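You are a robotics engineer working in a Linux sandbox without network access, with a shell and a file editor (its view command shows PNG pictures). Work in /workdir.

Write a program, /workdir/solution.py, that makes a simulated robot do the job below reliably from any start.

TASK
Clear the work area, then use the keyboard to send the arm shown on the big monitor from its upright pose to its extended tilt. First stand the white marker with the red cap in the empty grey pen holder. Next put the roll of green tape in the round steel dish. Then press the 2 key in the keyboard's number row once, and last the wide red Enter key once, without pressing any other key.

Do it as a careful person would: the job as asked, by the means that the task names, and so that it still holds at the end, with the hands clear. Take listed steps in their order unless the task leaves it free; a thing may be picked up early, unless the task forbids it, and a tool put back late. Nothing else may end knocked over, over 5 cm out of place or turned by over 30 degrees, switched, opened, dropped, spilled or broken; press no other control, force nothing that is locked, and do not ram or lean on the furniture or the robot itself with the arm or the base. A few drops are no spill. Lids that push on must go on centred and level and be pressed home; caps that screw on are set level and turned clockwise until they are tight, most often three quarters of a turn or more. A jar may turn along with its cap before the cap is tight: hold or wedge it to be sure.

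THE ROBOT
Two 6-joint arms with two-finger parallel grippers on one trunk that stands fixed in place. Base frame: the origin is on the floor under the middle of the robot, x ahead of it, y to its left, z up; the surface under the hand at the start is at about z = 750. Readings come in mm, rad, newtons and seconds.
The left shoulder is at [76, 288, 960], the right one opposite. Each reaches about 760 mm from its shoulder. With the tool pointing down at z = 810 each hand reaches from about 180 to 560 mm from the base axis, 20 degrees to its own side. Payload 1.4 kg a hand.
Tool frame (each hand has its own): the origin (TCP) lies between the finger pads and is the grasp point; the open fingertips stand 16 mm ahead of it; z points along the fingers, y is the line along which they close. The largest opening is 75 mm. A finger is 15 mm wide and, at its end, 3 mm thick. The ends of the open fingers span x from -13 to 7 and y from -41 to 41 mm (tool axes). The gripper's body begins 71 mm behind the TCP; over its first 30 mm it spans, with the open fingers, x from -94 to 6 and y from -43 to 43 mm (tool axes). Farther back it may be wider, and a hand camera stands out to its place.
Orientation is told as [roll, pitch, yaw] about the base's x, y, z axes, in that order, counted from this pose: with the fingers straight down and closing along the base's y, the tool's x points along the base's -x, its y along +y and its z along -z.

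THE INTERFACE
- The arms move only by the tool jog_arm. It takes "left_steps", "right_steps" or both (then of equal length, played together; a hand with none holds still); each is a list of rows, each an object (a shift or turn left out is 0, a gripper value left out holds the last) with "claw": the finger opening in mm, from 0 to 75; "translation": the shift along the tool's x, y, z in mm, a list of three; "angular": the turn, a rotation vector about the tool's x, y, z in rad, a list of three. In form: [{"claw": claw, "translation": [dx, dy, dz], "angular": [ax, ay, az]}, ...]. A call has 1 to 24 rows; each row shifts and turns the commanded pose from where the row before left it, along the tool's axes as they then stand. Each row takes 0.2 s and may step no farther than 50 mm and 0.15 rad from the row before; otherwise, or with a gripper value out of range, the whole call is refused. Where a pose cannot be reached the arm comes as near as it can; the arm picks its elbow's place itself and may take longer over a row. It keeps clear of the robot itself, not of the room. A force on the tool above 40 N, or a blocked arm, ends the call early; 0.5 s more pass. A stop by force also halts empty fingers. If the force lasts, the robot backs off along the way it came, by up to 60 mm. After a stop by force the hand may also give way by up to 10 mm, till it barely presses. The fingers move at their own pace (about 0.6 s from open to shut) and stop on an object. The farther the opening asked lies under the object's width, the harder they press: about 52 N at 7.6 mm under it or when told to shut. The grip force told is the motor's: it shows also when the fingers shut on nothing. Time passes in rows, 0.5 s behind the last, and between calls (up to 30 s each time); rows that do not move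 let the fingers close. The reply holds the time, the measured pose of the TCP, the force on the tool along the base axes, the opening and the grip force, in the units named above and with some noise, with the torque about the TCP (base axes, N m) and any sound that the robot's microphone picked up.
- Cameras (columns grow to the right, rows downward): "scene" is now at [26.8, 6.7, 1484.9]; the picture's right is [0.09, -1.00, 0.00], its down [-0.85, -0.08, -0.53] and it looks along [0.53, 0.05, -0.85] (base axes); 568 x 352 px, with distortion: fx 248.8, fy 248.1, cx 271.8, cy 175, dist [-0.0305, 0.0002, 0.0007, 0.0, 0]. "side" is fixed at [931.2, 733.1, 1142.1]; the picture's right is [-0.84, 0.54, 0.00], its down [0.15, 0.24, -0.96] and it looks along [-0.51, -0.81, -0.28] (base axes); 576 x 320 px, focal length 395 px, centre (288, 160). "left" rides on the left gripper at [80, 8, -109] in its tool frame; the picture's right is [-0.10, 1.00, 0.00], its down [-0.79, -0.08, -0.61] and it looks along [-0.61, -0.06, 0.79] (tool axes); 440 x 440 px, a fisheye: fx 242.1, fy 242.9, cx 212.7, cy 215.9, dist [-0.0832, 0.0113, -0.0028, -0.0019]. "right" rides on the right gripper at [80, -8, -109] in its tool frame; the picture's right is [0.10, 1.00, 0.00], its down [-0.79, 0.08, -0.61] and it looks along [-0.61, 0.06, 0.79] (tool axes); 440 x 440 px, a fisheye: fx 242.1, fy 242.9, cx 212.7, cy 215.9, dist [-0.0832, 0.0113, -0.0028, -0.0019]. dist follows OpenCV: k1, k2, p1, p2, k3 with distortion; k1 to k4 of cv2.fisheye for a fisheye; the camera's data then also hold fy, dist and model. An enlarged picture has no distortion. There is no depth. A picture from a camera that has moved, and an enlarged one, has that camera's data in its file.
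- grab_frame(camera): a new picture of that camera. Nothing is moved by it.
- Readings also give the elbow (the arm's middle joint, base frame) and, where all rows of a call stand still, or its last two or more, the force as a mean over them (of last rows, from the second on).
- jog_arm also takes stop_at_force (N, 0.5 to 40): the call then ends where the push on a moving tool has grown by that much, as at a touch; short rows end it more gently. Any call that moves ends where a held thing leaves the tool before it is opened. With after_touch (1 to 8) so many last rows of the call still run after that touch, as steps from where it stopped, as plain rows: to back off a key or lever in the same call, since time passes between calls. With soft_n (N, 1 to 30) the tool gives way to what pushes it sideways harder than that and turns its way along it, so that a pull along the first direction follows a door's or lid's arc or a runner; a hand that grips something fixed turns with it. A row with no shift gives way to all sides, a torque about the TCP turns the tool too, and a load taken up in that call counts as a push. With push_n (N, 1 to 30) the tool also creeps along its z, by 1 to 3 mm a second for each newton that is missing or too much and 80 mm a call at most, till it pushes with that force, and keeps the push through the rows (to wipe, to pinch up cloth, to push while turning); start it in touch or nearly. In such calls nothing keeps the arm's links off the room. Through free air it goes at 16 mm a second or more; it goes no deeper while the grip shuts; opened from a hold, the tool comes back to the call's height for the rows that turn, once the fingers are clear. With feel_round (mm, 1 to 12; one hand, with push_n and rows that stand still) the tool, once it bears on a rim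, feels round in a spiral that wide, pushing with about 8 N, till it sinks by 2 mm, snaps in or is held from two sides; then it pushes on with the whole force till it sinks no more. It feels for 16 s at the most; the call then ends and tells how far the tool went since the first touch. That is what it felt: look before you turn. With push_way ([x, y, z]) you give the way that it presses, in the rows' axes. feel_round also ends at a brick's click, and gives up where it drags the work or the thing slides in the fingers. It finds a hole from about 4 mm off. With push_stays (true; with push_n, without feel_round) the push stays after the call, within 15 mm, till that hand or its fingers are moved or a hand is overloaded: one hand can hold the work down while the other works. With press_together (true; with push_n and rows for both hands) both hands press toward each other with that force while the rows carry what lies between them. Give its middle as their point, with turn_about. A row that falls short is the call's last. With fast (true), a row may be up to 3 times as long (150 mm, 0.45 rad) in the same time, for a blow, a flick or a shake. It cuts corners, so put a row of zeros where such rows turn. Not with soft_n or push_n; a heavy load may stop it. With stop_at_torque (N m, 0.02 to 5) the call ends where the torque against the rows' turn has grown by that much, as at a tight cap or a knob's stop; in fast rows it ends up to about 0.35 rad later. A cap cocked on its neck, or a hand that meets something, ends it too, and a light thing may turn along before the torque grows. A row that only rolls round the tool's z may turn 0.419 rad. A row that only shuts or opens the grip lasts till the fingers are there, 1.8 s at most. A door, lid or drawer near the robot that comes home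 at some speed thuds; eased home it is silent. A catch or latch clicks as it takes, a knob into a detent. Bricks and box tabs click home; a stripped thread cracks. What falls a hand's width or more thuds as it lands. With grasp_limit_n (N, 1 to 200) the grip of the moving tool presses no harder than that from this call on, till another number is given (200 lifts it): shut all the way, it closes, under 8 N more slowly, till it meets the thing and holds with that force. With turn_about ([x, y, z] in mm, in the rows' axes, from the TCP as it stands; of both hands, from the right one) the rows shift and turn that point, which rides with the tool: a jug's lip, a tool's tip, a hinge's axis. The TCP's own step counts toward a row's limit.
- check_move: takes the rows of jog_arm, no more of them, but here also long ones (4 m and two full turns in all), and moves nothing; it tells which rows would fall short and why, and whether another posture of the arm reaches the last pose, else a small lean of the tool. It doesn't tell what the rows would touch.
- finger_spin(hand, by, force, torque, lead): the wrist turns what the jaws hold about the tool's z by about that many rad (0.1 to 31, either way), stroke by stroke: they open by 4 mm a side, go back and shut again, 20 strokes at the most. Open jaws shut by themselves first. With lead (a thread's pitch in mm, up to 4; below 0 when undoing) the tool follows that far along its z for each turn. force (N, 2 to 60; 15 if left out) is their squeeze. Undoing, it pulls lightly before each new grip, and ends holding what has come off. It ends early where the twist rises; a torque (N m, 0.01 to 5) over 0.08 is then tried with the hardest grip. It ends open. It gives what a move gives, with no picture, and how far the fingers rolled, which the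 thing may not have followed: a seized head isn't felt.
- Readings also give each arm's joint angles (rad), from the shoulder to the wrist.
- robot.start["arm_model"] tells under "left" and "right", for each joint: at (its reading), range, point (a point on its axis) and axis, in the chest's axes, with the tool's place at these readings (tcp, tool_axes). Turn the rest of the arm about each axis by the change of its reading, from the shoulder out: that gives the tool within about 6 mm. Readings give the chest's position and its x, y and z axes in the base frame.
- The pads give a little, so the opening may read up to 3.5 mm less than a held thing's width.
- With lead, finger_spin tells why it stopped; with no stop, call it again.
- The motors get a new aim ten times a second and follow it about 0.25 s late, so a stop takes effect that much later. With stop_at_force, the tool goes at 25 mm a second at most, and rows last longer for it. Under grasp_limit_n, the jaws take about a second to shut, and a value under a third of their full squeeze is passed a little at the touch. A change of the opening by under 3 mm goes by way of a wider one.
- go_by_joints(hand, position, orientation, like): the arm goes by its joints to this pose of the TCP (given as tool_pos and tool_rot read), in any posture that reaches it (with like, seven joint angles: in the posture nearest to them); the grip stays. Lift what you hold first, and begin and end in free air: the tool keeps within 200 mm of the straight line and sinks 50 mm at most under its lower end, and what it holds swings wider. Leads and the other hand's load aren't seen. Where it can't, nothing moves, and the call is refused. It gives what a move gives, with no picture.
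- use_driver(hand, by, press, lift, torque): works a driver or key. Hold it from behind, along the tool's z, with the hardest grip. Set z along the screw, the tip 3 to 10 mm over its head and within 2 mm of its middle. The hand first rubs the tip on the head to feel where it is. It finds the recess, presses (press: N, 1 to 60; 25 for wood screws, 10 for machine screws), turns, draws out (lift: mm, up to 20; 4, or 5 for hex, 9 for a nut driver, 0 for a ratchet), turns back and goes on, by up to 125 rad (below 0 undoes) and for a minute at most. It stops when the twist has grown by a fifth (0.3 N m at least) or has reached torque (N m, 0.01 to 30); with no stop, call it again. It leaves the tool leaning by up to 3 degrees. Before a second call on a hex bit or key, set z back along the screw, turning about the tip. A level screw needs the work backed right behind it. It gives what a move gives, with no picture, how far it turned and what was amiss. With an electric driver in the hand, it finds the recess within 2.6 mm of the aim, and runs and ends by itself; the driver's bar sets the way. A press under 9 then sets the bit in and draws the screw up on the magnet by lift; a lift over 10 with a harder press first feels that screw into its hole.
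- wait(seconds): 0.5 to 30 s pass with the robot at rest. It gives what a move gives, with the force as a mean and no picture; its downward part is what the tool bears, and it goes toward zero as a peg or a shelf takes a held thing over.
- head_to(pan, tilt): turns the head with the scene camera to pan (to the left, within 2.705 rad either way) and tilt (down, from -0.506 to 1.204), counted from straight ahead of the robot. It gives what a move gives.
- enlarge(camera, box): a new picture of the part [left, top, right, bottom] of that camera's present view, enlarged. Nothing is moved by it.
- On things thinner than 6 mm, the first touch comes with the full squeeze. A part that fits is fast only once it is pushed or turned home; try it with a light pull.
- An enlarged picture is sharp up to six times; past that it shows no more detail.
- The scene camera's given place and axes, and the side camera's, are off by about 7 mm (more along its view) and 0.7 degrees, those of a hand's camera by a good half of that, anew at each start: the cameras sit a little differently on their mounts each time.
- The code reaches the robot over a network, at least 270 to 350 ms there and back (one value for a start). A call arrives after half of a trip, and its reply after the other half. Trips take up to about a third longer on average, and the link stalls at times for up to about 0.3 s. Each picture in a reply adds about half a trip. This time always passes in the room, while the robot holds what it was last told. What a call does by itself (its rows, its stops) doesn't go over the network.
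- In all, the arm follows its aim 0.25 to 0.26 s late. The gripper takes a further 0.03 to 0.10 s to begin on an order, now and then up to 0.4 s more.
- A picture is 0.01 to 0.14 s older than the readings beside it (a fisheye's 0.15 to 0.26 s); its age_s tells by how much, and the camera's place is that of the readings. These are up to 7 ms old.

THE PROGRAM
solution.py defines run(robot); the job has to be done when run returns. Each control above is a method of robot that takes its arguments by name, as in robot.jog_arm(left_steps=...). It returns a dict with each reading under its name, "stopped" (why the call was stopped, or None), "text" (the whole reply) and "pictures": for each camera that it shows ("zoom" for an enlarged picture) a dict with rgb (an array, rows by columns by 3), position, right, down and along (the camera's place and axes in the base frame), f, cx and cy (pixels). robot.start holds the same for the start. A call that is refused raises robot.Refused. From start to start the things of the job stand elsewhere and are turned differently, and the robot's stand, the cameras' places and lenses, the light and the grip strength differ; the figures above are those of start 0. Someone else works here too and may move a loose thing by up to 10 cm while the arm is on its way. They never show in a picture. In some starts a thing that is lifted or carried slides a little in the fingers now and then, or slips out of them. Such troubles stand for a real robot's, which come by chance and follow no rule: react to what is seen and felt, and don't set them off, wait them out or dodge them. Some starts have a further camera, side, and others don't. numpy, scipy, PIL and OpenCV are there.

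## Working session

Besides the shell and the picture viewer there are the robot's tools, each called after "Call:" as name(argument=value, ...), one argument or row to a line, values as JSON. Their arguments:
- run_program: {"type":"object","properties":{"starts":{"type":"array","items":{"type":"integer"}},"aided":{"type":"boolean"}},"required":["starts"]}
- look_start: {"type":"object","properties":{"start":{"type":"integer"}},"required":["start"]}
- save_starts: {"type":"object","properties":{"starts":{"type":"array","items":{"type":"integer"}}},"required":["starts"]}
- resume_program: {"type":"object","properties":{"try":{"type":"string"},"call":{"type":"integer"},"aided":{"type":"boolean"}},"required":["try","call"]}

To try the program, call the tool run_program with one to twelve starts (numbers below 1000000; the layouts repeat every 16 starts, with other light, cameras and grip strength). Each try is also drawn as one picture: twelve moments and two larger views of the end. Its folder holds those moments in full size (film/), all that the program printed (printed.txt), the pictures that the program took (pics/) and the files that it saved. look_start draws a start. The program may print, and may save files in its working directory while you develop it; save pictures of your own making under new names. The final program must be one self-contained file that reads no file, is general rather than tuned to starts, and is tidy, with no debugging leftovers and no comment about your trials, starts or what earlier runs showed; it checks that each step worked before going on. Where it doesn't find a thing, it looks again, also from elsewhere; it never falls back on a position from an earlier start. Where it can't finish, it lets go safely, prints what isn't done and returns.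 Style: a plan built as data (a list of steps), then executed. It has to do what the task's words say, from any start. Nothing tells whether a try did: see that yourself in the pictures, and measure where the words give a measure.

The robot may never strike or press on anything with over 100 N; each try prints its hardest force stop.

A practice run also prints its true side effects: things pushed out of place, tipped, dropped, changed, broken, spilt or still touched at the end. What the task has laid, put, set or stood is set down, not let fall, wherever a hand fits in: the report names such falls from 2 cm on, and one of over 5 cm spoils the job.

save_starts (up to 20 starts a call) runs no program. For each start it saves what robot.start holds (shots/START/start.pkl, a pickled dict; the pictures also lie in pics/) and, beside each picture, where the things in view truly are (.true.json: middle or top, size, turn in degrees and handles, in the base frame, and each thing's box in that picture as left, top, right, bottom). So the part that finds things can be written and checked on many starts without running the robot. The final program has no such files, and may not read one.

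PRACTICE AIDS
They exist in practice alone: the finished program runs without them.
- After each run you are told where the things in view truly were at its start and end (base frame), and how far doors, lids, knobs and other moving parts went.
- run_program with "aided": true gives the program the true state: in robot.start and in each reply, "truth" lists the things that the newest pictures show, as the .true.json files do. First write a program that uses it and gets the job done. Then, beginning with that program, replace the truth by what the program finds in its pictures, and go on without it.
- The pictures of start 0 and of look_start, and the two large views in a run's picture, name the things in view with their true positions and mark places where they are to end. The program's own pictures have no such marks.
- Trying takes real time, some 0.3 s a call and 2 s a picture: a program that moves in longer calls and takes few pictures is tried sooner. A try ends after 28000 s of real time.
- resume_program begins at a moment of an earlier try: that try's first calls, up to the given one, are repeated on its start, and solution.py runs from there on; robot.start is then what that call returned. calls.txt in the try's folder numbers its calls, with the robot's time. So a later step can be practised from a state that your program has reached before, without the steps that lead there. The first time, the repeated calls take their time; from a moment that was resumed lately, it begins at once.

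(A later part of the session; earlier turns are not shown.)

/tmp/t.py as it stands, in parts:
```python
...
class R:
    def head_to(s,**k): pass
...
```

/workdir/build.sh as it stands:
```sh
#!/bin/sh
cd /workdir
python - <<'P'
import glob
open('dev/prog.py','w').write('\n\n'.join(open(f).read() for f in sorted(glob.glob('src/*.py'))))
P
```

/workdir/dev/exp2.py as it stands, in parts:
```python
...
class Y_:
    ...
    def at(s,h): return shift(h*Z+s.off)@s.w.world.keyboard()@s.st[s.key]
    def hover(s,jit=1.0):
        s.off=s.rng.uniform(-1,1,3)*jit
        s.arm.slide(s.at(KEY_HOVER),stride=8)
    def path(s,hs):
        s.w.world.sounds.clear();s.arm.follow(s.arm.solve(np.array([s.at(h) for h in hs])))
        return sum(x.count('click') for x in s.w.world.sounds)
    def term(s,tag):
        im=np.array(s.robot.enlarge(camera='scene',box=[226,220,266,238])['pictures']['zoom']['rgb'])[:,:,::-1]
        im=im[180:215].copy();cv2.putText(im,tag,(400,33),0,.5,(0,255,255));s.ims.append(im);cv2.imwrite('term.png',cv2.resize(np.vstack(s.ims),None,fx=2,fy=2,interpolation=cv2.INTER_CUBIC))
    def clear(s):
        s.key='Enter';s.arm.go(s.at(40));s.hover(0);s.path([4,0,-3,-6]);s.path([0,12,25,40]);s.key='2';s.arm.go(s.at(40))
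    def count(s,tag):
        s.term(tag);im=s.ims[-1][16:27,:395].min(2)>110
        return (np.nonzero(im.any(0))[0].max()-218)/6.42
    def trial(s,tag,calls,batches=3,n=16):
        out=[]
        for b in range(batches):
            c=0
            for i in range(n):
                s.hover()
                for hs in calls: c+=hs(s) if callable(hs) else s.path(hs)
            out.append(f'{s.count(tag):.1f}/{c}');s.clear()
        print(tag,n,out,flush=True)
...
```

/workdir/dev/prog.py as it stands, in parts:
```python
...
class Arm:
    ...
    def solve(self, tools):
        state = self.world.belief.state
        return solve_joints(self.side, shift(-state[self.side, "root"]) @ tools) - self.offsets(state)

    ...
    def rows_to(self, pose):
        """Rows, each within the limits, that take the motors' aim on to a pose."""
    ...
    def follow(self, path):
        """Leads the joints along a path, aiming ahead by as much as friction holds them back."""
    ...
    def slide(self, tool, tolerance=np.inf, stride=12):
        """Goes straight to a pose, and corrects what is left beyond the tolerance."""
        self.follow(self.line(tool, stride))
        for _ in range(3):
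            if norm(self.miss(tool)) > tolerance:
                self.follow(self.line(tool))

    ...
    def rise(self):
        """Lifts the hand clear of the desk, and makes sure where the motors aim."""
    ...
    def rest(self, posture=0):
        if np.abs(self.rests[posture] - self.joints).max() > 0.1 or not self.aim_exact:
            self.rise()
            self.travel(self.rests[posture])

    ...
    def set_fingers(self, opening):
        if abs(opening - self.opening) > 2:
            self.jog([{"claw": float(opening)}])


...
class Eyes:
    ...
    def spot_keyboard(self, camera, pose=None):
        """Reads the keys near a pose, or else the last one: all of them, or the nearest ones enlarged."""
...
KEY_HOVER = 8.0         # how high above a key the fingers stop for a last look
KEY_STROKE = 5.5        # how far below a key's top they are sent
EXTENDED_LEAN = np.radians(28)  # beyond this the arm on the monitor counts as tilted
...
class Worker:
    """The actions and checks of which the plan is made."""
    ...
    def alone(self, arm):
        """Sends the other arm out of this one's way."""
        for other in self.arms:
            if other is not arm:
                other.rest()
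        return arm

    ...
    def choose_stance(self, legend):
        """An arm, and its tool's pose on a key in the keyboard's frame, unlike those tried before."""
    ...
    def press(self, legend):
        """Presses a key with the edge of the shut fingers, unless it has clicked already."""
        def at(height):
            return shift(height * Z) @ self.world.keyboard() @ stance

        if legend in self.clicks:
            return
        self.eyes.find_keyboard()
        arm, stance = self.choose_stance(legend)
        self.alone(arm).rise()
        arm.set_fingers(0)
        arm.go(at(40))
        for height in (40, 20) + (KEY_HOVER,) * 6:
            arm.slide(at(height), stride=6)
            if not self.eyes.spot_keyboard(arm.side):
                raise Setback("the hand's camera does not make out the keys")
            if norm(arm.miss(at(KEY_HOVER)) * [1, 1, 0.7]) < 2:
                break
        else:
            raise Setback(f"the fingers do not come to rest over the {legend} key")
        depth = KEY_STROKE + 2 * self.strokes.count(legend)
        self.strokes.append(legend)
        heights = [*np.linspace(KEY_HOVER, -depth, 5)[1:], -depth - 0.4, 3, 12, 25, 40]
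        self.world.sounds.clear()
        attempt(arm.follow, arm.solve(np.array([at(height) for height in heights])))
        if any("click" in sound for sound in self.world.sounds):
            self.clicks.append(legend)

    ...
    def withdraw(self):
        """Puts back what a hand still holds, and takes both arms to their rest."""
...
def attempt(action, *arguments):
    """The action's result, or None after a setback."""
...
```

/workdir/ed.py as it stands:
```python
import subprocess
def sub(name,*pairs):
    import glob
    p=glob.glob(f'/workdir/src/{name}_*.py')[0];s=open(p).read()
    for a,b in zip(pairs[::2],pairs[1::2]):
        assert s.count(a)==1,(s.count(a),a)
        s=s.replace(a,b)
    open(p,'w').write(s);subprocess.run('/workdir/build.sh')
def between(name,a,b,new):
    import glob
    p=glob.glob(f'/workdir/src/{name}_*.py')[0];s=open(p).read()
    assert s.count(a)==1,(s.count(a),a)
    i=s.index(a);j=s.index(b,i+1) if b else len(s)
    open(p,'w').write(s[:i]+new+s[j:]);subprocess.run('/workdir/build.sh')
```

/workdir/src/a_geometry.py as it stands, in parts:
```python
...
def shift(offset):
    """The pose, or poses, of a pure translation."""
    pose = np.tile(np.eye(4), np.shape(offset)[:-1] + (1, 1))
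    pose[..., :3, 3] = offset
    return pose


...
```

View /workdir/runs/028_start18/term.png

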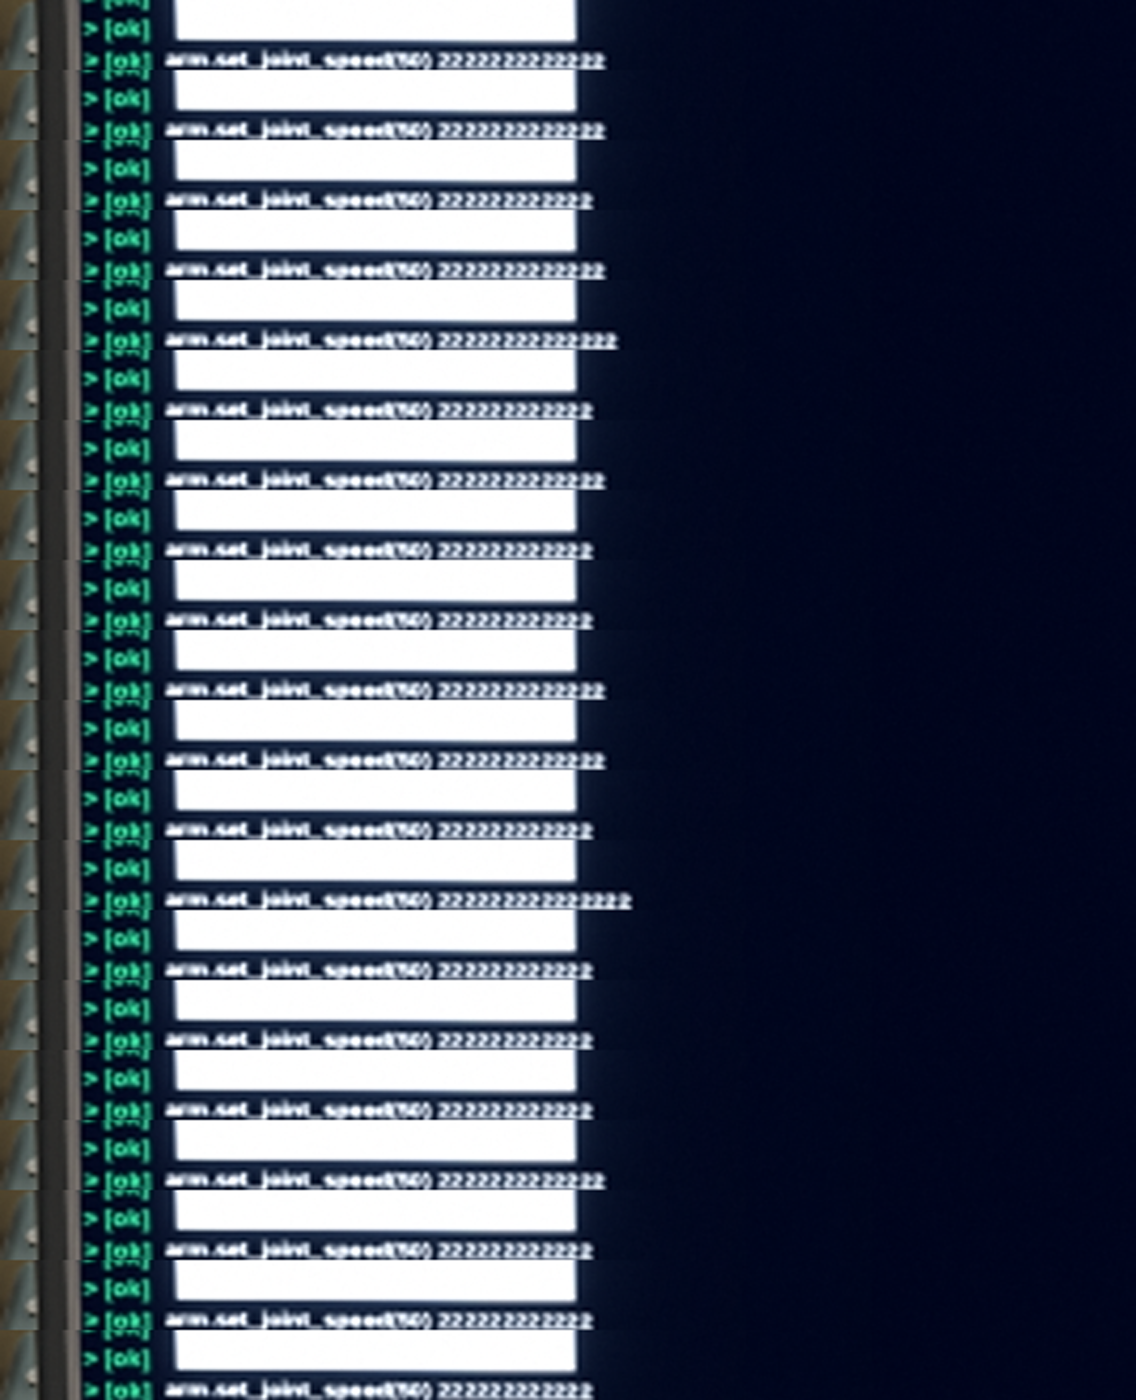

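```bash
cd /workdir && ls runs/028_start18/pics | tail -4; ls runs/027_start18/pics | tail -2; python - <<'P'
import cv2,glob,numpy as np
a=sorted(glob.glob('runs/028_start18/pics/*zoom*.png')+glob.glob('runs/028_start18/pics/*zoom*.jpg'))
b=sorted(glob.glob('runs/027_start18/pics/*zoom*.png')+glob.glob('runs/027_start18/pics/*zoom*.jpg'))
print(a[-1:],b[-1:])
if a: cv2.imwrite('pics/m.png',np.vstack([cv2.imread(a[-1]),cv2.imread(b[-1])]))
P
grep -n "truth" dev/exp_keys.py | head
```

```text
898_zoom.json
898_zoom.png
929_zoom.json
929_zoom.png
980_zoom.json
980_zoom.png
['runs/028_start18/pics/929_zoom.png'] ['runs/027_start18/pics/980_zoom.png']
4:def keys(r): return [(t['name'],t['now']) for t in r.get('truth',[]) if 'key' in t['name'] and (abs(t['now'])>0.05)]
```

View /workdir/pics/m.png

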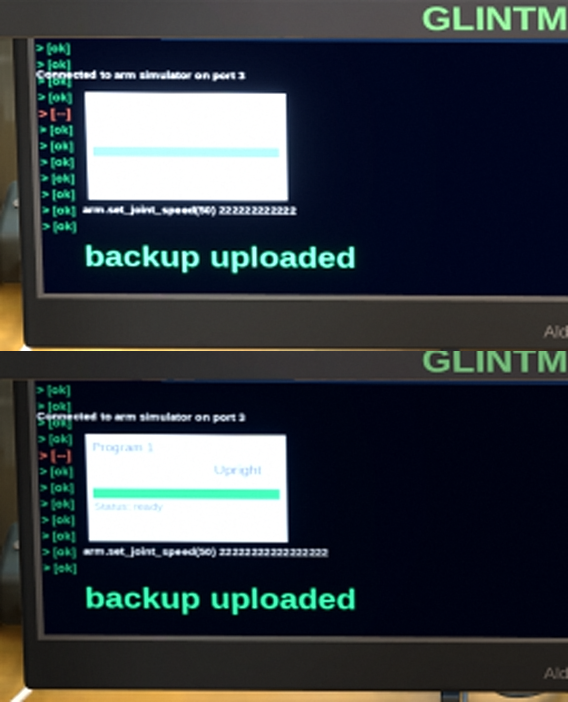

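```bash
cd /workdir && python - <<'P'
s=open('dev/exp2.py').read()
a=s.index("    def term(s,tag):");b=s.index("    def clear(s):")
s=s[:a]+s[b:]
a=s.index("    def count(s,tag):");b=s.index("    def trial(")
s=s[:a]+'''    def count(s,tag=''):
        return typed(np.array(s.robot.enlarge(camera='scene',box=[226,220,266,238])['pictures']['zoom']['rgb']))
'''+s[b:]+'''
def typed(im):
    w=im.min(2)>110;rows=np.nonzero(w[170:225,95:280].mean(1)>0.97)[0]+170;y=rows.max()
    return max(0,(np.nonzero(w[y+5:y+16,:400].any(0))[0].max()-218)/6.42)
'''
open('dev/exp2.py','w').write(s)
P
python - <<'P'
import sys; sys.path.insert(0,'/workdir/dev')
from exp2 import *
import glob
for r in('028','027'):
    o=[]
    for f in sorted(glob.glob(f'/workdir/runs/{r}_start18/pics/*zoom.png')):
        try:o.append(round(typed(cv2.imread(f)),1))
        except Exception as e: pass
    print(np.array(o))
P
cat > solution.py <<'P'
import sys; sys.path.insert(0,'/workdir/dev')
from exp2 import *
def run(robot):
    y=Y_(robot);y.st0=y.st['2']
    y.arm.rise();y.arm.set_fingers(0);y.arm.go(y.at(40));y.clear()
    y.hover(0);y.path([4,1.5]);out=[]
    def step(d):
        c=y.w.world.sounds.clear()
        y.arm.jog(list(y.arm.rows_to(shift(d*Z)@y.arm.aim)))
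        r=robot.grab_frame(camera='left');k=[t['now'] for t in r['truth'] if t['name']=='two key']
        out.append(f"{k[0] if k else 9:.2f}{'c'*sum(x.count('click') for x in y.w.world.sounds)}/{y.count():.0f}")
        return k[0] if k else 9
    def to(t,d):
        for i in range(25):
            if (step(d)-t)*d<0: break
        o=[x for i,x in enumerate(out) if i==0 or x!=out[i-1]];print(t,' '.join(o),flush=True);out.clear()
    for t in (2.6,2.1,1.6,1.1,0.6):
        to(3.45,-0.35);to(t,0.35)
    to(3.45,-0.35)
P
```

```text
[12.9 12.9 12.  12.9 13.9 12.  12.9 12.  12.  12.9 12.9 12.  15.1 12.  12.  12.  12.9 12.  12.  12. ]
[15.9 15.9 15.9 15.9 16.8 15.9 15.9 15.9 15.9 19.9 15.9 15.9 16.8 15.9 16.8 18.1 16.8 18.1 18.1 15.9 15.9 15.9 16.8]
```

Call:
resume_program(
  try="011_start18",
  call=184,
  aided=true,
)

```text
start 18: the program ran to its end; ended at 863 s after 754 calls; force stops 0; side effects: kb is still touched; picture: runs/029_start18/film.png
truly, at the start (base frame, mm): marker pen middle [528.0, -340.0, 759.0], turned -47.0 degrees; pen holder middle [509.0, -90.0, 797.0], turned -75.0 degrees; insulating tape middle [646.0, 3.0, 775.0], turned -90.0 degrees; steel parts dish middle [645.0, 240.0, 771.0], turned -90.0 degrees; two key middle [521.0, 396.0, 786.0], slid to -0.0 (shut 0.0, open 4.0); enter key middle [483.0, 180.0, 783.0], slid to -0.0 (shut 0.0, open 4.0); bolt middle [350.0, -520.0, 759.0], turned -10.0 degrees; bolt middle [340.0, -555.0, 759.0], turned 7.0 degrees; nut middle [425.0, -515.0, 754.0], turned -90.0 degrees; run switch middle [417.0, -611.0, 794.0], turned to -22.0 degrees (shut -22.0, open 22.0); nut middle [435.0, -545.0, 754.0], turned -70.0 degrees; washer middle [470.0, -520.0, 751.0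], turned -90.0 degrees; washer middle [490.0, -550.0, 751.0], turned -90.0 degrees; motor test jig middle [435.0, -660.0, 780.0], turned -90.0 degrees; test disc middle [435.0, -700.0, 822.0], turned to -0.0 degrees (shut 0.0, open 360.0); supply lead middle [620.0, -531.0, 753.0]
truly, at the end (base frame, mm): marker pen middle [511.0, -95.0, 821.0], turned 90.0 degrees; pen holder middle [509.0, -90.0, 797.0], turned -75.0 degrees; insulating tape middle [642.0, 240.0, 773.0], turned -75.0 degrees; steel parts dish middle [645.0, 240.0, 771.0], turned -90.0 degrees; two key middle [521.0, 396.0, 784.0], slid to 2.4 (shut 0.0, open 4.0); enter key middle [483.0, 180.0, 783.0], slid to -0.0 (shut 0.0, open 4.0); three key middle [521.0, 377.0, 786.0], slid to -0.0 (shut 0.0, open 4.0); letter w key middle [502.0, 387.0, 784.0], slid to -0.0 (shut 0.0, open 4.0); one key middle [521.0, 415.0, 786.0], slid to -0.0 (shut 0.0, open 4.0); letter q key middle [502.0, 406.0, 784.0], slid to -0.0 (shut 0.0, open 4.0); f one key middle [546.0, 396.0, 788.0], slid to -0.0 (shut 0.0, open 4.0); f two key middle [546.0, 377.0, 788.0], slid to -0.0 (shut 0.0, open 4.0); letter e key middle [502.0, 368.0, 784.0], slid to -0.0 (shut 0.0, open 4.0); four key middle [521.0, 358.0, 786.0], slid to -0.0 (shut 0.0, open 4.0); letter a key middle [483.0, 401.0, 783.0], slid to -0.0 (shut 0.0, open 4.0); letter s key middle [483.0, 382.0, 783.0], slid to -0.0 (shut 0.0, open 4.0)
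truly, parts that move: two key slides from 0 (shut) to 4 (open) mm: -0 at the start, -0 to 3.6 on the way, 2.4 at the end; enter key slides from 0 (shut) to 4 (open) mm: -0 at the start, -0 to 3.6 on the way, -0 at the end; run switch turns from -22 (shut) to 22 (open) degrees: -22 at the start, -22 to -22 on the way, -22 at the end; test disc turns from 0 (shut) to 360 (open) degrees: -0 at the start, -0 to -0 on the way, -0 at the end; three key slides from 0 (shut) to 4 (open) mm: -0 at the start, -0 to -0 on the way, -0 at the end; one key slides from 0 (shut) to 4 (open) mm: -0 at the start, -0 to -0 on the way, -0 at the end; letter w key slides from 0 (shut) to 4 (open) mm: -0 at the start, -0 to -0 on the way, -0 at the end; letter q key slides from 0 (shut) to 4 (open) mm: -0 at the start, -0 to -0 on the way, -0 at the end
3.45 1.80/1 1.90/1 2.00/1 2.10/1 2.20/1 2.30/1 3.30/1 3.60/1
2.6 3.60/1 3.50/1 3.40/1
3.45 3.40/1 3.30/1 3.40/1 3.50/1
2.1 3.50/1 3.60/1 3.50/1 3.40/1 3.30/1 3.20/1 3.10/1 3.00/1 2.90/1 2.80/1 2.70/1
3.45 2.60/1 2.50/1 2.40/1 2.30/1 2.20/1 2.30/1 2.40/1 2.50/1 2.60/1
1.6 2.70/1 2.80/1 2.90/1 2.80/1 2.70/1 2.60/1 2.50/1 2.40/1 2.30/1
3.45 2.20/1 2.10/1 2.00/1 1.90/1 2.00/1 2.10/1 2.30/1 2.40/1 2.50/1
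1.1 2.60/1 2.70/1 2.80/1 2.70/1 2.60/1 2.50/1 2.40/1 2.30/1
3.45 2.30/1 2.20/1 2.10/1 2.00/1 2.10/1 2.20/1 2.30/1 2.40/1
0.6 2.40/1 2.50/1 2.60/1 2.70/1 2.60/1 2.50/1 2.40/1 2.30/1 2.20/1
3.45 2.20/1 2.10/1 2.00/1 2.10/1 2.20/1 2.30/1 2.40/1
```

```bash
cd /workdir && cat > solution.py <<'P'
import sys; sys.path.insert(0,'/workdir/dev')
from exp2 import *
def run(robot):
    y=Y_(robot);y.st0=y.st['2']
    y.arm.rise();y.arm.set_fingers(0);y.arm.go(y.at(40));y.clear()
    y.hover(0);y.path([6]);out=[]
    def step(d):
        c=y.w.world.sounds.clear()
        y.arm.jog(list(y.arm.rows_to(shift(d*Z)@y.arm.aim)))
        r=robot.grab_frame(camera='left');k=[t['now'] for t in r['truth'] if t['name']=='two key']
        out.append(f"{k[0] if k else 9:.1f}{'c'*sum(x.count('click') for x in y.w.world.sounds)}/{y.count():.0f}")
        return k[0] if k else 9
    def to(t,d):
        for i in range(50):
            if (step(d)-t)*d<0: break
        o=[x for i,x in enumerate(out) if i==0 or x!=out[i-1]];print(t,len(out),':',' '.join(o),flush=True);out.clear()
    for t in (1.65,1.25,0.85,0.45):
        to(2.35,-0.6);to(t,0.6)
    to(2.35,-0.6)
P
```

```text
(no output)
```

Call:
resume_program(
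  try="011_start18",
  call=184,
  aided=true,
)

```text
start 18: the program ran to its end; ended at 813 s after 682 calls; force stops 0; side effects: kb is still touched; picture: runs/030_start18/film.png
truly, at the start (base frame, mm): marker pen middle [528.0, -340.0, 759.0], turned -47.0 degrees; pen holder middle [509.0, -90.0, 797.0], turned -75.0 degrees; insulating tape middle [646.0, 3.0, 775.0], turned -90.0 degrees; steel parts dish middle [645.0, 240.0, 771.0], turned -90.0 degrees; two key middle [521.0, 396.0, 786.0], slid to -0.0 (shut 0.0, open 4.0); enter key middle [483.0, 180.0, 783.0], slid to -0.0 (shut 0.0, open 4.0); bolt middle [350.0, -520.0, 759.0], turned -10.0 degrees; bolt middle [340.0, -555.0, 759.0], turned 7.0 degrees; nut middle [425.0, -515.0, 754.0], turned -90.0 degrees; run switch middle [417.0, -611.0, 794.0], turned to -22.0 degrees (shut -22.0, open 22.0); nut middle [435.0, -545.0, 754.0], turned -70.0 degrees; washer middle [470.0, -520.0, 751.0], turned -90.0 degrees; washer middle [490.0, -550.0, 751.0], turned -90.0 degrees; motor test jig middle [435.0, -660.0, 780.0], turned -90.0 degrees; test disc middle [435.0, -700.0, 822.0], turned to -0.0 degrees (shut 0.0, open 360.0); supply lead middle [620.0, -531.0, 753.0]
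truly, at the end (base frame, mm): marker pen middle [511.0, -95.0, 821.0], turned 90.0 degrees; pen holder middle [509.0, -90.0, 797.0], turned -75.0 degrees; insulating tape middle [642.0, 240.0, 773.0], turned -75.0 degrees; steel parts dish middle [645.0, 240.0, 771.0], turned -90.0 degrees; two key middle [521.0, 396.0, 783.0], slid to 3.1 (shut 0.0, open 4.0); enter key middle [483.0, 180.0, 783.0], slid to -0.0 (shut 0.0, open 4.0); three key middle [521.0, 377.0, 786.0], slid to -0.0 (shut 0.0, open 4.0); letter w key middle [502.0, 387.0, 784.0], slid to -0.0 (shut 0.0, open 4.0); one key middle [521.0, 415.0, 786.0], slid to -0.0 (shut 0.0, open 4.0); letter q key middle [502.0, 406.0, 784.0], slid to -0.0 (shut 0.0, open 4.0); f one key middle [546.0, 396.0, 788.0], slid to -0.0 (shut 0.0, open 4.0); f two key middle [546.0, 377.0, 788.0], slid to -0.0 (shut 0.0, open 4.0); letter e key middle [502.0, 368.0, 784.0], slid to -0.0 (shut 0.0, open 4.0); letter a key middle [483.0, 401.0, 783.0], slid to -0.0 (shut 0.0, open 4.0); four key middle [521.0, 358.0, 786.0], slid to -0.0 (shut 0.0, open 4.0); tab key middle [502.0, 430.0, 784.0], slid to -0.0 (shut 0.0, open 4.0)
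truly, parts that move: two key slides from 0 (shut) to 4 (open) mm: -0 at the start, -0 to 3.1 on the way, 3.1 at the end; enter key slides from 0 (shut) to 4 (open) mm: -0 at the start, -0 to 3.6 on the way, -0 at the end; run switch turns from -22 (shut) to 22 (open) degrees: -22 at the start, -22 to -22 on the way, -22 at the end; test disc turns from 0 (shut) to 360 (open) degrees: -0 at the start, -0 to -0 on the way, -0 at the end; three key slides from 0 (shut) to 4 (open) mm: -0 at the start, -0 to -0 on the way, -0 at the end; one key slides from 0 (shut) to 4 (open) mm: -0 at the start, -0 to -0 on the way, -0 at the end; letter w key slides from 0 (shut) to 4 (open) mm: -0 at the start, -0 to -0 on the way, -0 at the end; letter q key slides from 0 (shut) to 4 (open) mm: -0 at the start, -0 to -0 on the way, -0 at the end
2.35 13 : -0.0/0 0.8/0 1.3/0 1.5/2 1.7/2 1.8/2 2.5c/2
1.65 21 : 2.6/2 2.7/2 2.8/2 2.7/2 2.6/2 2.2/2 2.1/2 2.0/2 1.9/2 1.8/2 1.7/2 1.6/2
2.35 20 : 1.5/2 1.4/2 1.3/2 1.2/2 1.3/2 1.4/2 1.7/2 1.8/2 2.1/2 2.3/2 2.4/2
1.25 25 : 2.5/2 2.6/2 2.7/2 2.6/2 2.5/2 2.4/2 2.3/2 2.2/2 2.1/2 2.0/2 1.9/2 1.8/2 1.7/2 1.6/2 1.5/3 1.4/3 0.7/3
2.35 28 : 0.6/3 0.4/3 0.3/3 0.2/3 0.1/3 0.0/3 -0.0/3 0.0/3 0.1/3 0.2/3 0.3/3 0.5/3 0.6/3 1.0/3 1.2/3 1.3/3 2.0/4 2.1/4 2.6/4
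0.85 29 : 2.8/4 2.9/4 3.0/4 3.1/4 3.0/4 2.9/4 2.8/4 2.7/4 2.6/4 2.5/4 2.4/4 2.3/4 2.2/4 2.1/4 1.9/4 1.8/5 1.3/5 1.2/5 1.1/5 0.4/5
2.35 30 : 0.5/5 0.3/5 0.2/5 0.1/5 0.0/5 -0.0/5 0.0/5 0.1/5 0.2/5 0.4/5 0.6/5 0.7/5 1.0/5 1.1/5 1.6/6 1.7/6 2.2c/6 2.5/6
0.45 30 : 2.6/6 2.7/6 2.8/6 2.9/6 3.0/6 3.1/6 3.0/6 2.9/6 2.8/6 2.0/6 1.6/6 1.5/6 1.4/6 1.3/6 1.2/6 1.1/6 1.0/6 0.6/6 0.4/6
2.35 28 : 0.3/6 0.2/6 0.1/6 0.0/6 -0.0/6 0.0/6 0.8/6 0.9/6 1.1/6 1.2/6 1.3/6 1.8/8 1.9/8 2.0/8 2.1/8 2.2/8 3.1/8
```

```bash
cd /workdir && python - <<'P'
s=open('dev/exp2.py').read()
s=s.replace('''        s.w.world.sounds.clear();s.arm.follow(s.arm.solve(np.array([s.at(h) for h in hs])))
''','''        s.w.world.sounds.clear();lag=s.arm.lag.copy()
        try: s.arm.follow(s.arm.solve(np.array([s.at(h) for h in hs])))
        except Setback as e: print(str(e)[:80]);s.arm.rise();s.arm.go(s.at(40))
        if hs[-1]<3: s.arm.lag=lag
''')
s=s.replace("s.path([4,0,-3,-6]);s.path([0,12,25,40])","s.path([4,0,-3,-6,-6.4,3,12,25,40])")
open('dev/exp2.py','w').write(s)
P
cat > solution.py <<'P'
import sys; sys.path.insert(0,'/workdir/dev')
from exp2 import *
def run(robot):
    y=Y_(robot);y.st0=y.st['2']
    y.arm.rise();y.arm.set_fingers(0);y.arm.go(y.at(40));y.clear()
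    y.trial('35mm/s',[[1,-6,-6.2,14]],batches=7)
    y.trial('45mm/s',[[3.2,3,-6,-6.2,14]],batches=7)
    y.trial('70mm/s',[[-6,-6.2,14]],batches=7)
P
```

```text
(no output)
```

Call:
resume_program(
  try="011_start18",
  call=184,
)

```text
start 18: the program ran to its end; ended at 1708 s after 817 calls; force stops 11, the hardest at 40 N; side effects: none; picture: runs/031_start18/film.png
truly, at the start (base frame, mm): marker pen middle [528.0, -340.0, 759.0], turned -47.0 degrees; pen holder middle [509.0, -90.0, 797.0], turned -75.0 degrees; insulating tape middle [646.0, 3.0, 775.0], turned -90.0 degrees; steel parts dish middle [645.0, 240.0, 771.0], turned -90.0 degrees; two key middle [521.0, 396.0, 786.0], slid to -0.0 (shut 0.0, open 4.0); enter key middle [483.0, 180.0, 783.0], slid to -0.0 (shut 0.0, open 4.0); bolt middle [350.0, -520.0, 759.0], turned -10.0 degrees; bolt middle [340.0, -555.0, 759.0], turned 7.0 degrees; nut middle [425.0, -515.0, 754.0], turned -90.0 degrees; run switch middle [417.0, -611.0, 794.0], turned to -22.0 degrees (shut -22.0, open 22.0); nut middle [435.0, -545.0, 754.0], turned -70.0 degrees; washer middle [470.0, -520.0, 751.0], turned -90.0 degrees; washer middle [490.0, -550.0, 751.0], turned -90.0 degrees; motor test jig middle [435.0, -660.0, 780.0], turned -90.0 degrees; test disc middle [435.0, -700.0, 822.0], turned to -0.0 degrees (shut 0.0, open 360.0); supply lead middle [620.0, -531.0, 753.0]
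truly, at the end (base frame, mm): marker pen middle [511.0, -95.0, 821.0], turned 90.0 degrees; pen holder middle [509.0, -90.0, 797.0], turned -75.0 degrees; insulating tape middle [642.0, 240.0, 773.0], turned -75.0 degrees; steel parts dish middle [645.0, 240.0, 771.0], turned -90.0 degrees; two key middle [522.0, 397.0, 786.0], slid to -0.0 (shut 0.0, open 4.0); enter key middle [484.0, 180.0, 783.0], slid to -0.0 (shut 0.0, open 4.0); three key middle [522.0, 378.0, 786.0], slid to -0.0 (shut 0.0, open 4.0); one key middle [522.0, 416.0, 786.0], slid to -0.0 (shut 0.0, open 4.0); letter w key middle [503.0, 387.0, 784.0], slid to -0.0 (shut 0.0, open 4.0); f one key middle [547.0, 397.0, 788.0], slid to -0.0 (shut 0.0, open 4.0); letter q key middle [503.0, 406.0, 784.0], slid to -0.0 (shut 0.0, open 4.0); f two key middle [547.0, 377.0, 788.0], slid to -0.0 (shut 0.0, open 4.0); letter e key middle [503.0, 368.0, 784.0], slid to -0.0 (shut 0.0, open 4.0); four key middle [522.0, 358.0, 786.0], slid to -0.0 (shut 0.0, open 4.0); letter a key middle [484.0, 401.0, 783.0], slid to -0.0 (shut 0.0, open 4.0); backtick key middle [522.0, 435.0, 786.0], slid to -0.0 (shut 0.0, open 4.0)
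truly, parts that move: two key slides from 0 (shut) to 4 (open) mm: -0 at the start, -0 to 3.6 on the way, -0 at the end; enter key slides from 0 (shut) to 4 (open) mm: -0 at the start, -0 to -0 on the way, -0 at the end; run switch turns from -22 (shut) to 22 (open) degrees: -22 at the start, -22 to -22 on the way, -22 at the end; test disc turns from 0 (shut) to 360 (open) degrees: -0 at the start, -0 to -0 on the way, -0 at the end; three key slides from 0 (shut) to 4 (open) mm: -0 at the start, -0 to -0 on the way, -0 at the end; one key slides from 0 (shut) to 4 (open) mm: -0 at the start, -0 to -0 on the way, -0 at the end; letter w key slides from 0 (shut) to 4 (open) mm: -0 at the start, -0 to -0 on the way, -0 at the end; letter q key slides from 0 (shut) to 4 (open) mm: -0 at the start, -0 to -0 on the way, -0 at the end
35mm/s 16 ['15.9/16', '15.9/16', '15.9/16', '15.9/16', '16.0/16', '15.9/16', '15.9/16']
the left arm stopped: stopped in row 4 (left hand): the force on the tool passed
45mm/s 16 ['15.9/16', '17.0/16', '15.9/16', '15.9/16', '15.9/16', '15.9/16', '15.9/17']
the left arm stopped: stopped in row 3 (left hand): the force on the tool passed
the left arm stopped: stopped in row 3 (left hand): the force on the tool passed
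the left arm stopped: stopped in row 3 (left hand): the force on the tool passed
the left arm stopped: stopped in row 3 (left hand): the force on the tool passed
the left arm stopped: stopped in row 3 (left hand): the force on the tool passed
the left arm stopped: stopped in row 3 (left hand): the force on the tool passed
the left arm stopped: stopped in row 3 (left hand): the force on the tool passed
the left arm stopped: stopped in row 3 (left hand): the force on the tool passed
the left arm stopped: stopped in row 3 (left hand): the force on the tool passed
the left arm stopped: stopped in row 3 (left hand): the force on the tool passed
70mm/s 16 ['15.9/16', '15.9/16', '15.9/16', '16.0/16', '15.9/16', '15.9/16', '15.9/16']
```

```bash
cd /workdir && python - <<'P'
from ed import *
sub('f','''KEY_STROKE = 5.5        # how far''','''KEY_STROKE = 6.0        # how far''',
'''        """Presses a key with the edge of the shut fingers, unless it has clicked already."""''',
'''        """Taps a key with the shut fingers, briskly so that it does not chatter, unless it has clicked already."""''',
'''        heights = [*np.linspace(KEY_HOVER, -depth, 5)[1:], -depth - 0.4, 3, 12, 25, 40]
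''','''        heights = [(KEY_HOVER - depth) / 2, -depth, -depth - 0.2, 14, 28, 40]
''')
P
cat > dev/exp3.py <<'P'
import sys; sys.path.insert(0,'/workdir/dev')
from exp2 import *
class Y3(Y_):
    def __init__(s,robot):
        s.robot=robot;s.w=w=Worker(robot)
        for i in range(3):
            if attempt(try_step,w,PLAN[0]): break
        s.st={};s.arms={};s.rng=np.random.default_rng(1);s.off=np.zeros(3)
        for k in('2','Enter'): s.arms[k],s.st[k]=w.choose_stance(k)
        print({k:(s.arms[k].side,round(np.degrees(np.arccos(-v[2,2])))) for k,v in s.st.items()})
    def to(s,k):
        s.key=k;s.arm=s.arms[k];s.off*=0;s.w.alone(s.arm).rise();s.arm.set_fingers(0);s.arm.go(s.at(40))
        for h in(40,20,14):
            s.arm.slide(s.at(h),stride=6);s.w.eyes.spot_keyboard(s.arm.side)
    def count(s):
        s.robot.head_to(pan=0,tilt=0.4)
        s.n=getattr(s,'n',0)+1
        cv2.imwrite(f'term{s.n}.png',np.array(s.robot.enlarge(camera='scene',box=[200,200,290,256])['pictures']['zoom']['rgb'])[:,:,::-1])
    def strokes(s,n,hs):
        c=''
        for i in range(n):
            s.hover(1.5);c+=str(s.path(hs))
        return c
def run(robot):
    y=Y3(robot);hs=[1,-6,-6.2,14]
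    for b in range(3):
        y.to('2');a=y.strokes(20,hs);y.arm.rest();y.count();y.to('Enter');print(a,y.strokes(8,hs),flush=True)
    y.w.withdraw()
P
printf "import sys; sys.path.insert(0,'/workdir/dev')\nfrom exp3 import run\n" > solution.py
```

```text
(no output)
```

Call:
run_program(
  starts=[0,1,5,7],
  aided=true,
)

```text
start 0: the program ran to its end; ended at 497 s after 309 calls; force stops 0; side effects: none; picture: runs/032_start0/film.png
truly, at the start (base frame, mm): marker pen middle [580.0, -308.0, 759.0], turned 16.0 degrees; pen holder middle [494.0, -173.0, 797.0], turned -54.0 degrees; insulating tape middle [696.0, -47.0, 775.0], turned -90.0 degrees; steel parts dish middle [695.0, 190.0, 771.0], turned -90.0 degrees; two key middle [571.0, 346.0, 786.0], slid to -0.0 (shut 0.0, open 4.0); enter key middle [533.0, 130.0, 783.0], slid to -0.0 (shut 0.0, open 4.0); bolt middle [400.0, -570.0, 759.0], turned -10.0 degrees; nut middle [475.0, -565.0, 754.0], turned -90.0 degrees; washer middle [520.0, -570.0, 751.0], turned -90.0 degrees; bolt middle [390.0, -605.0, 759.0], turned 7.0 degrees; nut middle [485.0, -595.0, 754.0], turned -70.0 degrees; washer middle [540.0, -600.0, 751.0], turned -90.0 degrees; menu key middle [495.0, 144.0, 780.0], slid to -0.0 (shut 0.0, open 4.0); right ctrl key middle [495.0, 120.0, 780.0], slid to -0.0 (shut 0.0, open 4.0); system key middle [495.0, 168.0, 780.0], slid to -0.0 (shut 0.0, open 4.0); left arrow key middle [495.0, 94.0, 780.0], slid to -0.0 (shut 0.0, open 4.0)
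truly, at the end (base frame, mm): marker pen middle [580.0, -308.0, 759.0], turned 16.0 degrees; pen holder middle [494.0, -173.0, 797.0], turned -54.0 degrees; insulating tape middle [696.0, -47.0, 775.0], turned -90.0 degrees; steel parts dish middle [695.0, 190.0, 771.0], turned -90.0 degrees; two key middle [571.0, 346.0, 786.0], slid to -0.0 (shut 0.0, open 4.0); enter key middle [533.0, 130.0, 783.0], slid to -0.0 (shut 0.0, open 4.0); bolt middle [400.0, -570.0, 759.0], turned -10.0 degrees; bolt middle [390.0, -605.0, 759.0], turned 7.0 degrees; run switch middle [467.0, -661.0, 794.0], turned to -22.0 degrees (shut -22.0, open 22.0); nut middle [475.0, -565.0, 754.0], turned -90.0 degrees; nut middle [485.0, -595.0, 754.0], turned -70.0 degrees; ctrl key middle [495.0, 382.0, 780.0], slid to -0.0 (shut 0.0, open 4.0); function key middle [495.0, 358.0, 780.0], slid to -0.0 (shut 0.0, open 4.0); test disc middle [485.0, -750.0, 822.0], turned to -0.0 degrees (shut 0.0, open 360.0); shift key middle [514.0, 372.0, 782.0], slid to -0.0 (shut 0.0, open 4.0); washer middle [520.0, -570.0, 751.0], turned -90.0 degrees
truly, parts that move: two key slides from 0 (shut) to 4 (open) mm: -0 at the start, -0 to -0 on the way, -0 at the end; enter key slides from 0 (shut) to 4 (open) mm: -0 at the start, -0 to -0 on the way, -0 at the end; menu key slides from 0 (shut) to 4 (open) mm: -0 at the start, -0 to -0 on the way, -0 at the end; right ctrl key slides from 0 (shut) to 4 (open) mm: -0 at the start, -0 to -0 on the way, -0 at the end; system key slides from 0 (shut) to 4 (open) mm: -0 at the start, -0 to -0 on the way, -0 at the end; left arrow key slides from 0 (shut) to 4 (open) mm: -0 at the start, -0 to -0 on the way, -0 at the end; run switch turns from -22 (shut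) to 22 (open) degrees: -22 at the start, -22 to -22 on the way, -22 at the end; right arrow key slides from 0 (shut) to 4 (open) mm: -0 at the start, -0 to -0 on the way, -0 at the end
{'2': ('left', 25), 'Enter': ('left', 25)}
11111111111111111111 11111111
11111111111111111111 11111111
11111111111111111111 10111111

start 1: the program ran to its end; ended at 501 s after 313 calls; force stops 0; side effects: none; picture: runs/032_start1/film.png
truly, at the start (base frame, mm): marker pen middle [461.0, -404.0, 759.0], turned -37.0 degrees; pen holder middle [357.0, -206.0, 797.0], turned 172.0 degrees; insulating tape middle [646.0, -47.0, 775.0], turned -90.0 degrees; steel parts dish middle [645.0, 190.0, 771.0], turned -90.0 degrees; two key middle [521.0, 346.0, 786.0], slid to -0.0 (shut 0.0, open 4.0); enter key middle [483.0, 130.0, 783.0], slid to -0.0 (shut 0.0, open 4.0); space key middle [445.0, 263.0, 781.0], slid to -0.0 (shut 0.0, open 4.0); alt key middle [445.0, 334.0, 780.0], slid to -0.0 (shut 0.0, open 4.0); letter c key middle [464.0, 303.0, 781.0], slid to -0.0 (shut 0.0, open 4.0); letter v key middle [464.0, 284.0, 781.0], slid to -0.0 (shut 0.0, open 4.0); letter x key middle [464.0, 322.0, 781.0], slid to -0.0 (shut 0.0, open 4.0); letter b key middle [464.0, 265.0, 781.0], slid to -0.0 (shut 0.0, open 4.0); function key middle [445.0, 358.0, 780.0], slid to -0.0 (shut 0.0, open 4.0); letter z key middle [464.0, 341.0, 781.0], slid to -0.0 (shut 0.0, open 4.0); letter n key middle [464.0, 246.0, 781.0], slid to -0.0 (shut 0.0, open 4.0); letter f key middle [483.0, 294.0, 783.0], slid to -0.0 (shut 0.0, open 4.0)
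truly, at the end (base frame, mm): marker pen middle [461.0, -404.0, 759.0], turned -37.0 degrees; pen holder middle [357.0, -206.0, 797.0], turned 172.0 degrees; insulating tape middle [646.0, -47.0, 775.0], turned -90.0 degrees; steel parts dish middle [645.0, 190.0, 771.0], turned -90.0 degrees; two key middle [521.0, 346.0, 786.0], slid to -0.0 (shut 0.0, open 4.0); enter key middle [483.0, 130.0, 783.0], slid to -0.0 (shut 0.0, open 4.0); bolt middle [350.0, -570.0, 759.0], turned -10.0 degrees; bolt middle [340.0, -605.0, 759.0], turned 7.0 degrees; run switch middle [417.0, -661.0, 794.0], turned to -22.0 degrees (shut -22.0, open 22.0); nut middle [425.0, -565.0, 754.0], turned -90.0 degrees; nut middle [435.0, -595.0, 754.0], turned -70.0 degrees; washer middle [470.0, -570.0, 751.0], turned -90.0 degrees; test disc middle [435.0, -750.0, 822.0], turned to -0.0 degrees (shut 0.0, open 360.0); motor test jig middle [435.0, -710.0, 780.0], turned -90.0 degrees; washer middle [490.0, -600.0, 751.0], turned -90.0 degrees; letter s key middle [483.0, 332.0, 783.0], slid to -0.0 (shut 0.0, open 4.0)
truly, parts that move: two key slides from 0 (shut) to 4 (open) mm: -0 at the start, -0 to 0.6 on the way, -0 at the end; enter key slides from 0 (shut) to 4 (open) mm: -0 at the start, -0 to -0 on the way, -0 at the end; space key slides from 0 (shut) to 4 (open) mm: -0 at the start, -0 to -0 on the way, -0 at the end; alt key slides from 0 (shut) to 4 (open) mm: -0 at the start, -0 to -0 on the way, -0 at the end; letter c key slides from 0 (shut) to 4 (open) mm: -0 at the start, -0 to -0 on the way, -0 at the end; letter v key slides from 0 (shut) to 4 (open) mm: -0 at the start, -0 to -0 on the way, -0 at the end; letter x key slides from 0 (shut) to 4 (open) mm: -0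 at the start, -0 to -0 on the way, -0 at the end; letter b key slides from 0 (shut) to 4 (open) mm: -0 at the start, -0 to -0 on the way, -0 at the end
{'2': ('left', 25), 'Enter': ('left', 25)}
11111111111111111111 11111111
11111111111111111111 11111111
11111111111111211111 11111111

start 5: the program ran to its end; ended at 505 s after 311 calls; force stops 0; side effects: none; picture: runs/032_start5/film.png
truly, at the start (base frame, mm): marker pen middle [475.0, -342.0, 759.0], turned 149.0 degrees; pen holder middle [544.0, -209.0, 797.0], turned 7.0 degrees; insulating tape middle [646.0, 3.0, 775.0], turned -90.0 degrees; steel parts dish middle [645.0, 240.0, 771.0], turned -90.0 degrees; two key middle [521.0, 396.0, 786.0], slid to -0.0 (shut 0.0, open 4.0); enter key middle [483.0, 180.0, 783.0], slid to -0.0 (shut 0.0, open 4.0); space key middle [445.0, 313.0, 781.0], slid to -0.0 (shut 0.0, open 4.0); letter n key middle [464.0, 296.0, 781.0], slid to -0.0 (shut 0.0, open 4.0); letter b key middle [464.0, 315.0, 781.0], slid to -0.0 (shut 0.0, open 4.0); letter m key middle [464.0, 277.0, 781.0], slid to -0.0 (shut 0.0, open 4.0); letter v key middle [464.0, 334.0, 781.0], slid to -0.0 (shut 0.0, open 4.0); right alt key middle [445.0, 241.0, 780.0], slid to -0.0 (shut 0.0, open 4.0); comma key middle [464.0, 258.0, 781.0], slid to -0.0 (shut 0.0, open 4.0); letter c key middle [464.0, 353.0, 781.0], slid to -0.0 (shut 0.0, open 4.0); letter h key middle [483.0, 306.0, 783.0], slid to -0.0 (shut 0.0, open 4.0); letter j key middle [483.0, 287.0, 783.0], slid to -0.0 (shut 0.0, open 4.0)
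truly, at the end (base frame, mm): marker pen middle [475.0, -342.0, 759.0], turned 149.0 degrees; pen holder middle [544.0, -209.0, 797.0], turned 7.0 degrees; insulating tape middle [646.0, 3.0, 775.0], turned -90.0 degrees; steel parts dish middle [645.0, 240.0, 771.0], turned -90.0 degrees; two key middle [521.0, 396.0, 786.0], slid to -0.0 (shut 0.0, open 4.0); enter key middle [483.0, 180.0, 783.0], slid to -0.0 (shut 0.0, open 4.0); bolt middle [340.0, -555.0, 759.0], turned 7.0 degrees; bolt middle [350.0, -520.0, 759.0], turned -10.0 degrees; run switch middle [417.0, -611.0, 794.0], turned to -22.0 degrees (shut -22.0, open 22.0); ctrl key middle [445.0, 432.0, 780.0], slid to -0.0 (shut 0.0, open 4.0); nut middle [425.0, -515.0, 754.0], turned -90.0 degrees; function key middle [445.0, 408.0, 780.0], slid to -0.0 (shut 0.0, open 4.0); nut middle [435.0, -545.0, 754.0], turned -70.0 degrees; alt key middle [445.0, 384.0, 780.0], slid to -0.0 (shut 0.0, open 4.0); shift key middle [464.0, 422.0, 782.0], slid to -0.0 (shut 0.0, open 4.0); test disc middle [435.0, -700.0, 822.0], turned to -0.0 degrees (shut 0.0, open 360.0)
truly, parts that move: two key slides from 0 (shut) to 4 (open) mm: -0 at the start, -0 to -0 on the way, -0 at the end; enter key slides from 0 (shut) to 4 (open) mm: -0 at the start, -0 to -0 on the way, -0 at the end; space key slides from 0 (shut) to 4 (open) mm: -0 at the start, -0 to -0 on the way, -0 at the end; letter n key slides from 0 (shut) to 4 (open) mm: -0 at the start, -0 to -0 on the way, -0 at the end; letter b key slides from 0 (shut) to 4 (open) mm: -0 at the start, -0 to -0 on the way, -0 at the end; letter m key slides from 0 (shut) to 4 (open) mm: -0 at the start, -0 to -0 on the way, -0 at the end; letter v key slides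 from 0 (shut) to 4 (open) mm: -0 at the start, -0 to -0 on the way, -0 at the end; right alt key slides from 0 (shut) to 4 (open) mm: -0 at the start, -0 to -0 on the way, -0 at the end
{'2': ('left', 25), 'Enter': ('left', 25)}
11111111111111111111 11111111
11111111111111111111 11111111
11111111111111111111 11111111

start 7: the program ran to its end; ended at 504 s after 312 calls; force stops 1, the hardest at 40 N; side effects: none; picture: runs/032_start7/film.png
truly, at the start (base frame, mm): marker pen middle [493.0, -404.0, 759.0], turned 138.0 degrees; pen holder middle [402.0, -255.0, 797.0], turned 27.0 degrees; insulating tape middle [596.0, -97.0, 775.0], turned -90.0 degrees; steel parts dish middle [611.0, 158.0, 771.0], turned -179.0 degrees; two key middle [471.0, 296.0, 786.0], slid to -0.0 (shut 0.0, open 4.0); enter key middle [433.0, 79.0, 783.0], slid to -0.0 (shut 0.0, open 4.0); function key middle [395.0, 308.0, 780.0], slid to -0.0 (shut 0.0, open 4.0); alt key middle [395.0, 284.0, 780.0], slid to -0.0 (shut 0.0, open 4.0); ctrl key middle [395.0, 332.0, 780.0], slid to -0.0 (shut 0.0, open 4.0); letter z key middle [414.0, 291.0, 781.0], slid to -0.0 (shut 0.0, open 4.0); shift key middle [414.0, 322.0, 782.0], slid to -0.0 (shut 0.0, open 4.0); letter x key middle [414.0, 272.0, 781.0], slid to -0.0 (shut 0.0, open 4.0); letter c key middle [414.0, 253.0, 781.0], slid to -0.0 (shut 0.0, open 4.0); letter a key middle [433.0, 301.0, 783.0], slid to -0.0 (shut 0.0, open 4.0); letter s key middle [433.0, 282.0, 783.0], slid to -0.0 (shut 0.0, open 4.0); caps lock key middle [433.0, 327.0, 783.0], slid to -0.0 (shut 0.0, open 4.0)
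truly, at the end (base frame, mm): marker pen middle [493.0, -404.0, 759.0], turned 138.0 degrees; pen holder middle [402.0, -255.0, 797.0], turned 27.0 degrees; insulating tape middle [596.0, -97.0, 775.0], turned -90.0 degrees; steel parts dish middle [611.0, 158.0, 771.0], turned -179.0 degrees; two key middle [471.0, 297.0, 786.0], slid to -0.0 (shut 0.0, open 4.0); enter key middle [433.0, 81.0, 783.0], slid to -0.0 (shut 0.0, open 4.0); bolt middle [300.0, -620.0, 759.0], turned -10.0 degrees; bolt middle [290.0, -655.0, 759.0], turned 7.0 degrees; nut middle [375.0, -615.0, 754.0], turned -90.0 degrees; run switch middle [367.0, -711.0, 794.0], turned to -22.0 degrees (shut -22.0, open 22.0); nut middle [385.0, -645.0, 754.0], turned -70.0 degrees; ctrl key middle [395.0, 333.0, 780.0], slid to -0.0 (shut 0.0, open 4.0); function key middle [395.0, 309.0, 780.0], slid to -0.0 (shut 0.0, open 4.0); shift key middle [414.0, 324.0, 782.0], slid to -0.0 (shut 0.0, open 4.0); washer middle [440.0, -650.0, 751.0], turned -90.0 degrees; caps lock key middle [433.0, 328.0, 783.0], slid to -0.0 (shut 0.0, open 4.0)
truly, parts that move: two key slides from 0 (shut) to 4 (open) mm: -0 at the start, -0 to 2.2 on the way, -0 at the end; enter key slides from 0 (shut) to 4 (open) mm: -0 at the start, -0 to -0 on the way, -0 at the end; function key slides from 0 (shut) to 4 (open) mm: -0 at the start, -0 to -0 on the way, -0 at the end; alt key slides from 0 (shut) to 4 (open) mm: -0 at the start, -0 to -0 on the way, -0 at the end; ctrl key slides from 0 (shut) to 4 (open) mm: -0 at the start, -0 to -0 on the way, -0 at the end; letter z key slides from 0 (shut) to 4 (open) mm: -0 at the start, -0 to -0 on the way, -0 at the end; shift key slides from 0 (shut) to 4 (open)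 mm: -0 at the start, -0 to -0 on the way, -0 at the end; letter x key slides from 0 (shut) to 4 (open) mm: -0 at the start, -0 to -0 on the way, -0 at the end
{'2': ('left', 25), 'Enter': ('left', 25)}
the left arm stopped: stopped in row 3 (left hand): the force on the tool passed
11111211111111111111 11111111
11111111111111111111 11111111
11111111111111111111 11111111
```

```bash
cd /workdir; python - <<'P'
import cv2,numpy as np
rows=[]
for s in(0,1,5,7):
    r=[]
    for n in(1,2,3):
        im=cv2.imread(f'runs/032_start{s}/term{n}.png')
        w=cv2.erode((im.min(2)>170).astype('u1'),np.ones((5,5)));c,l,st,_=cv2.connectedComponentsWithStats(w);x,y,W,H,_=st[1+st[1:,4].argmax()]
        r.append(cv2.resize(cv2.getRectSubPix(im,(140,70),(float(x+60),float(y+35))),None,fx=3,fy=3,interpolation=cv2.INTER_CUBIC))
    rows.append(np.hstack(r))
cv2.imwrite('pics/m.png',np.vstack(rows))
P
```

```text
Traceback (most recent call last):
  File "<stdin>", line 7, in <module>
ValueError: attempt to get argmax of an empty sequence
```

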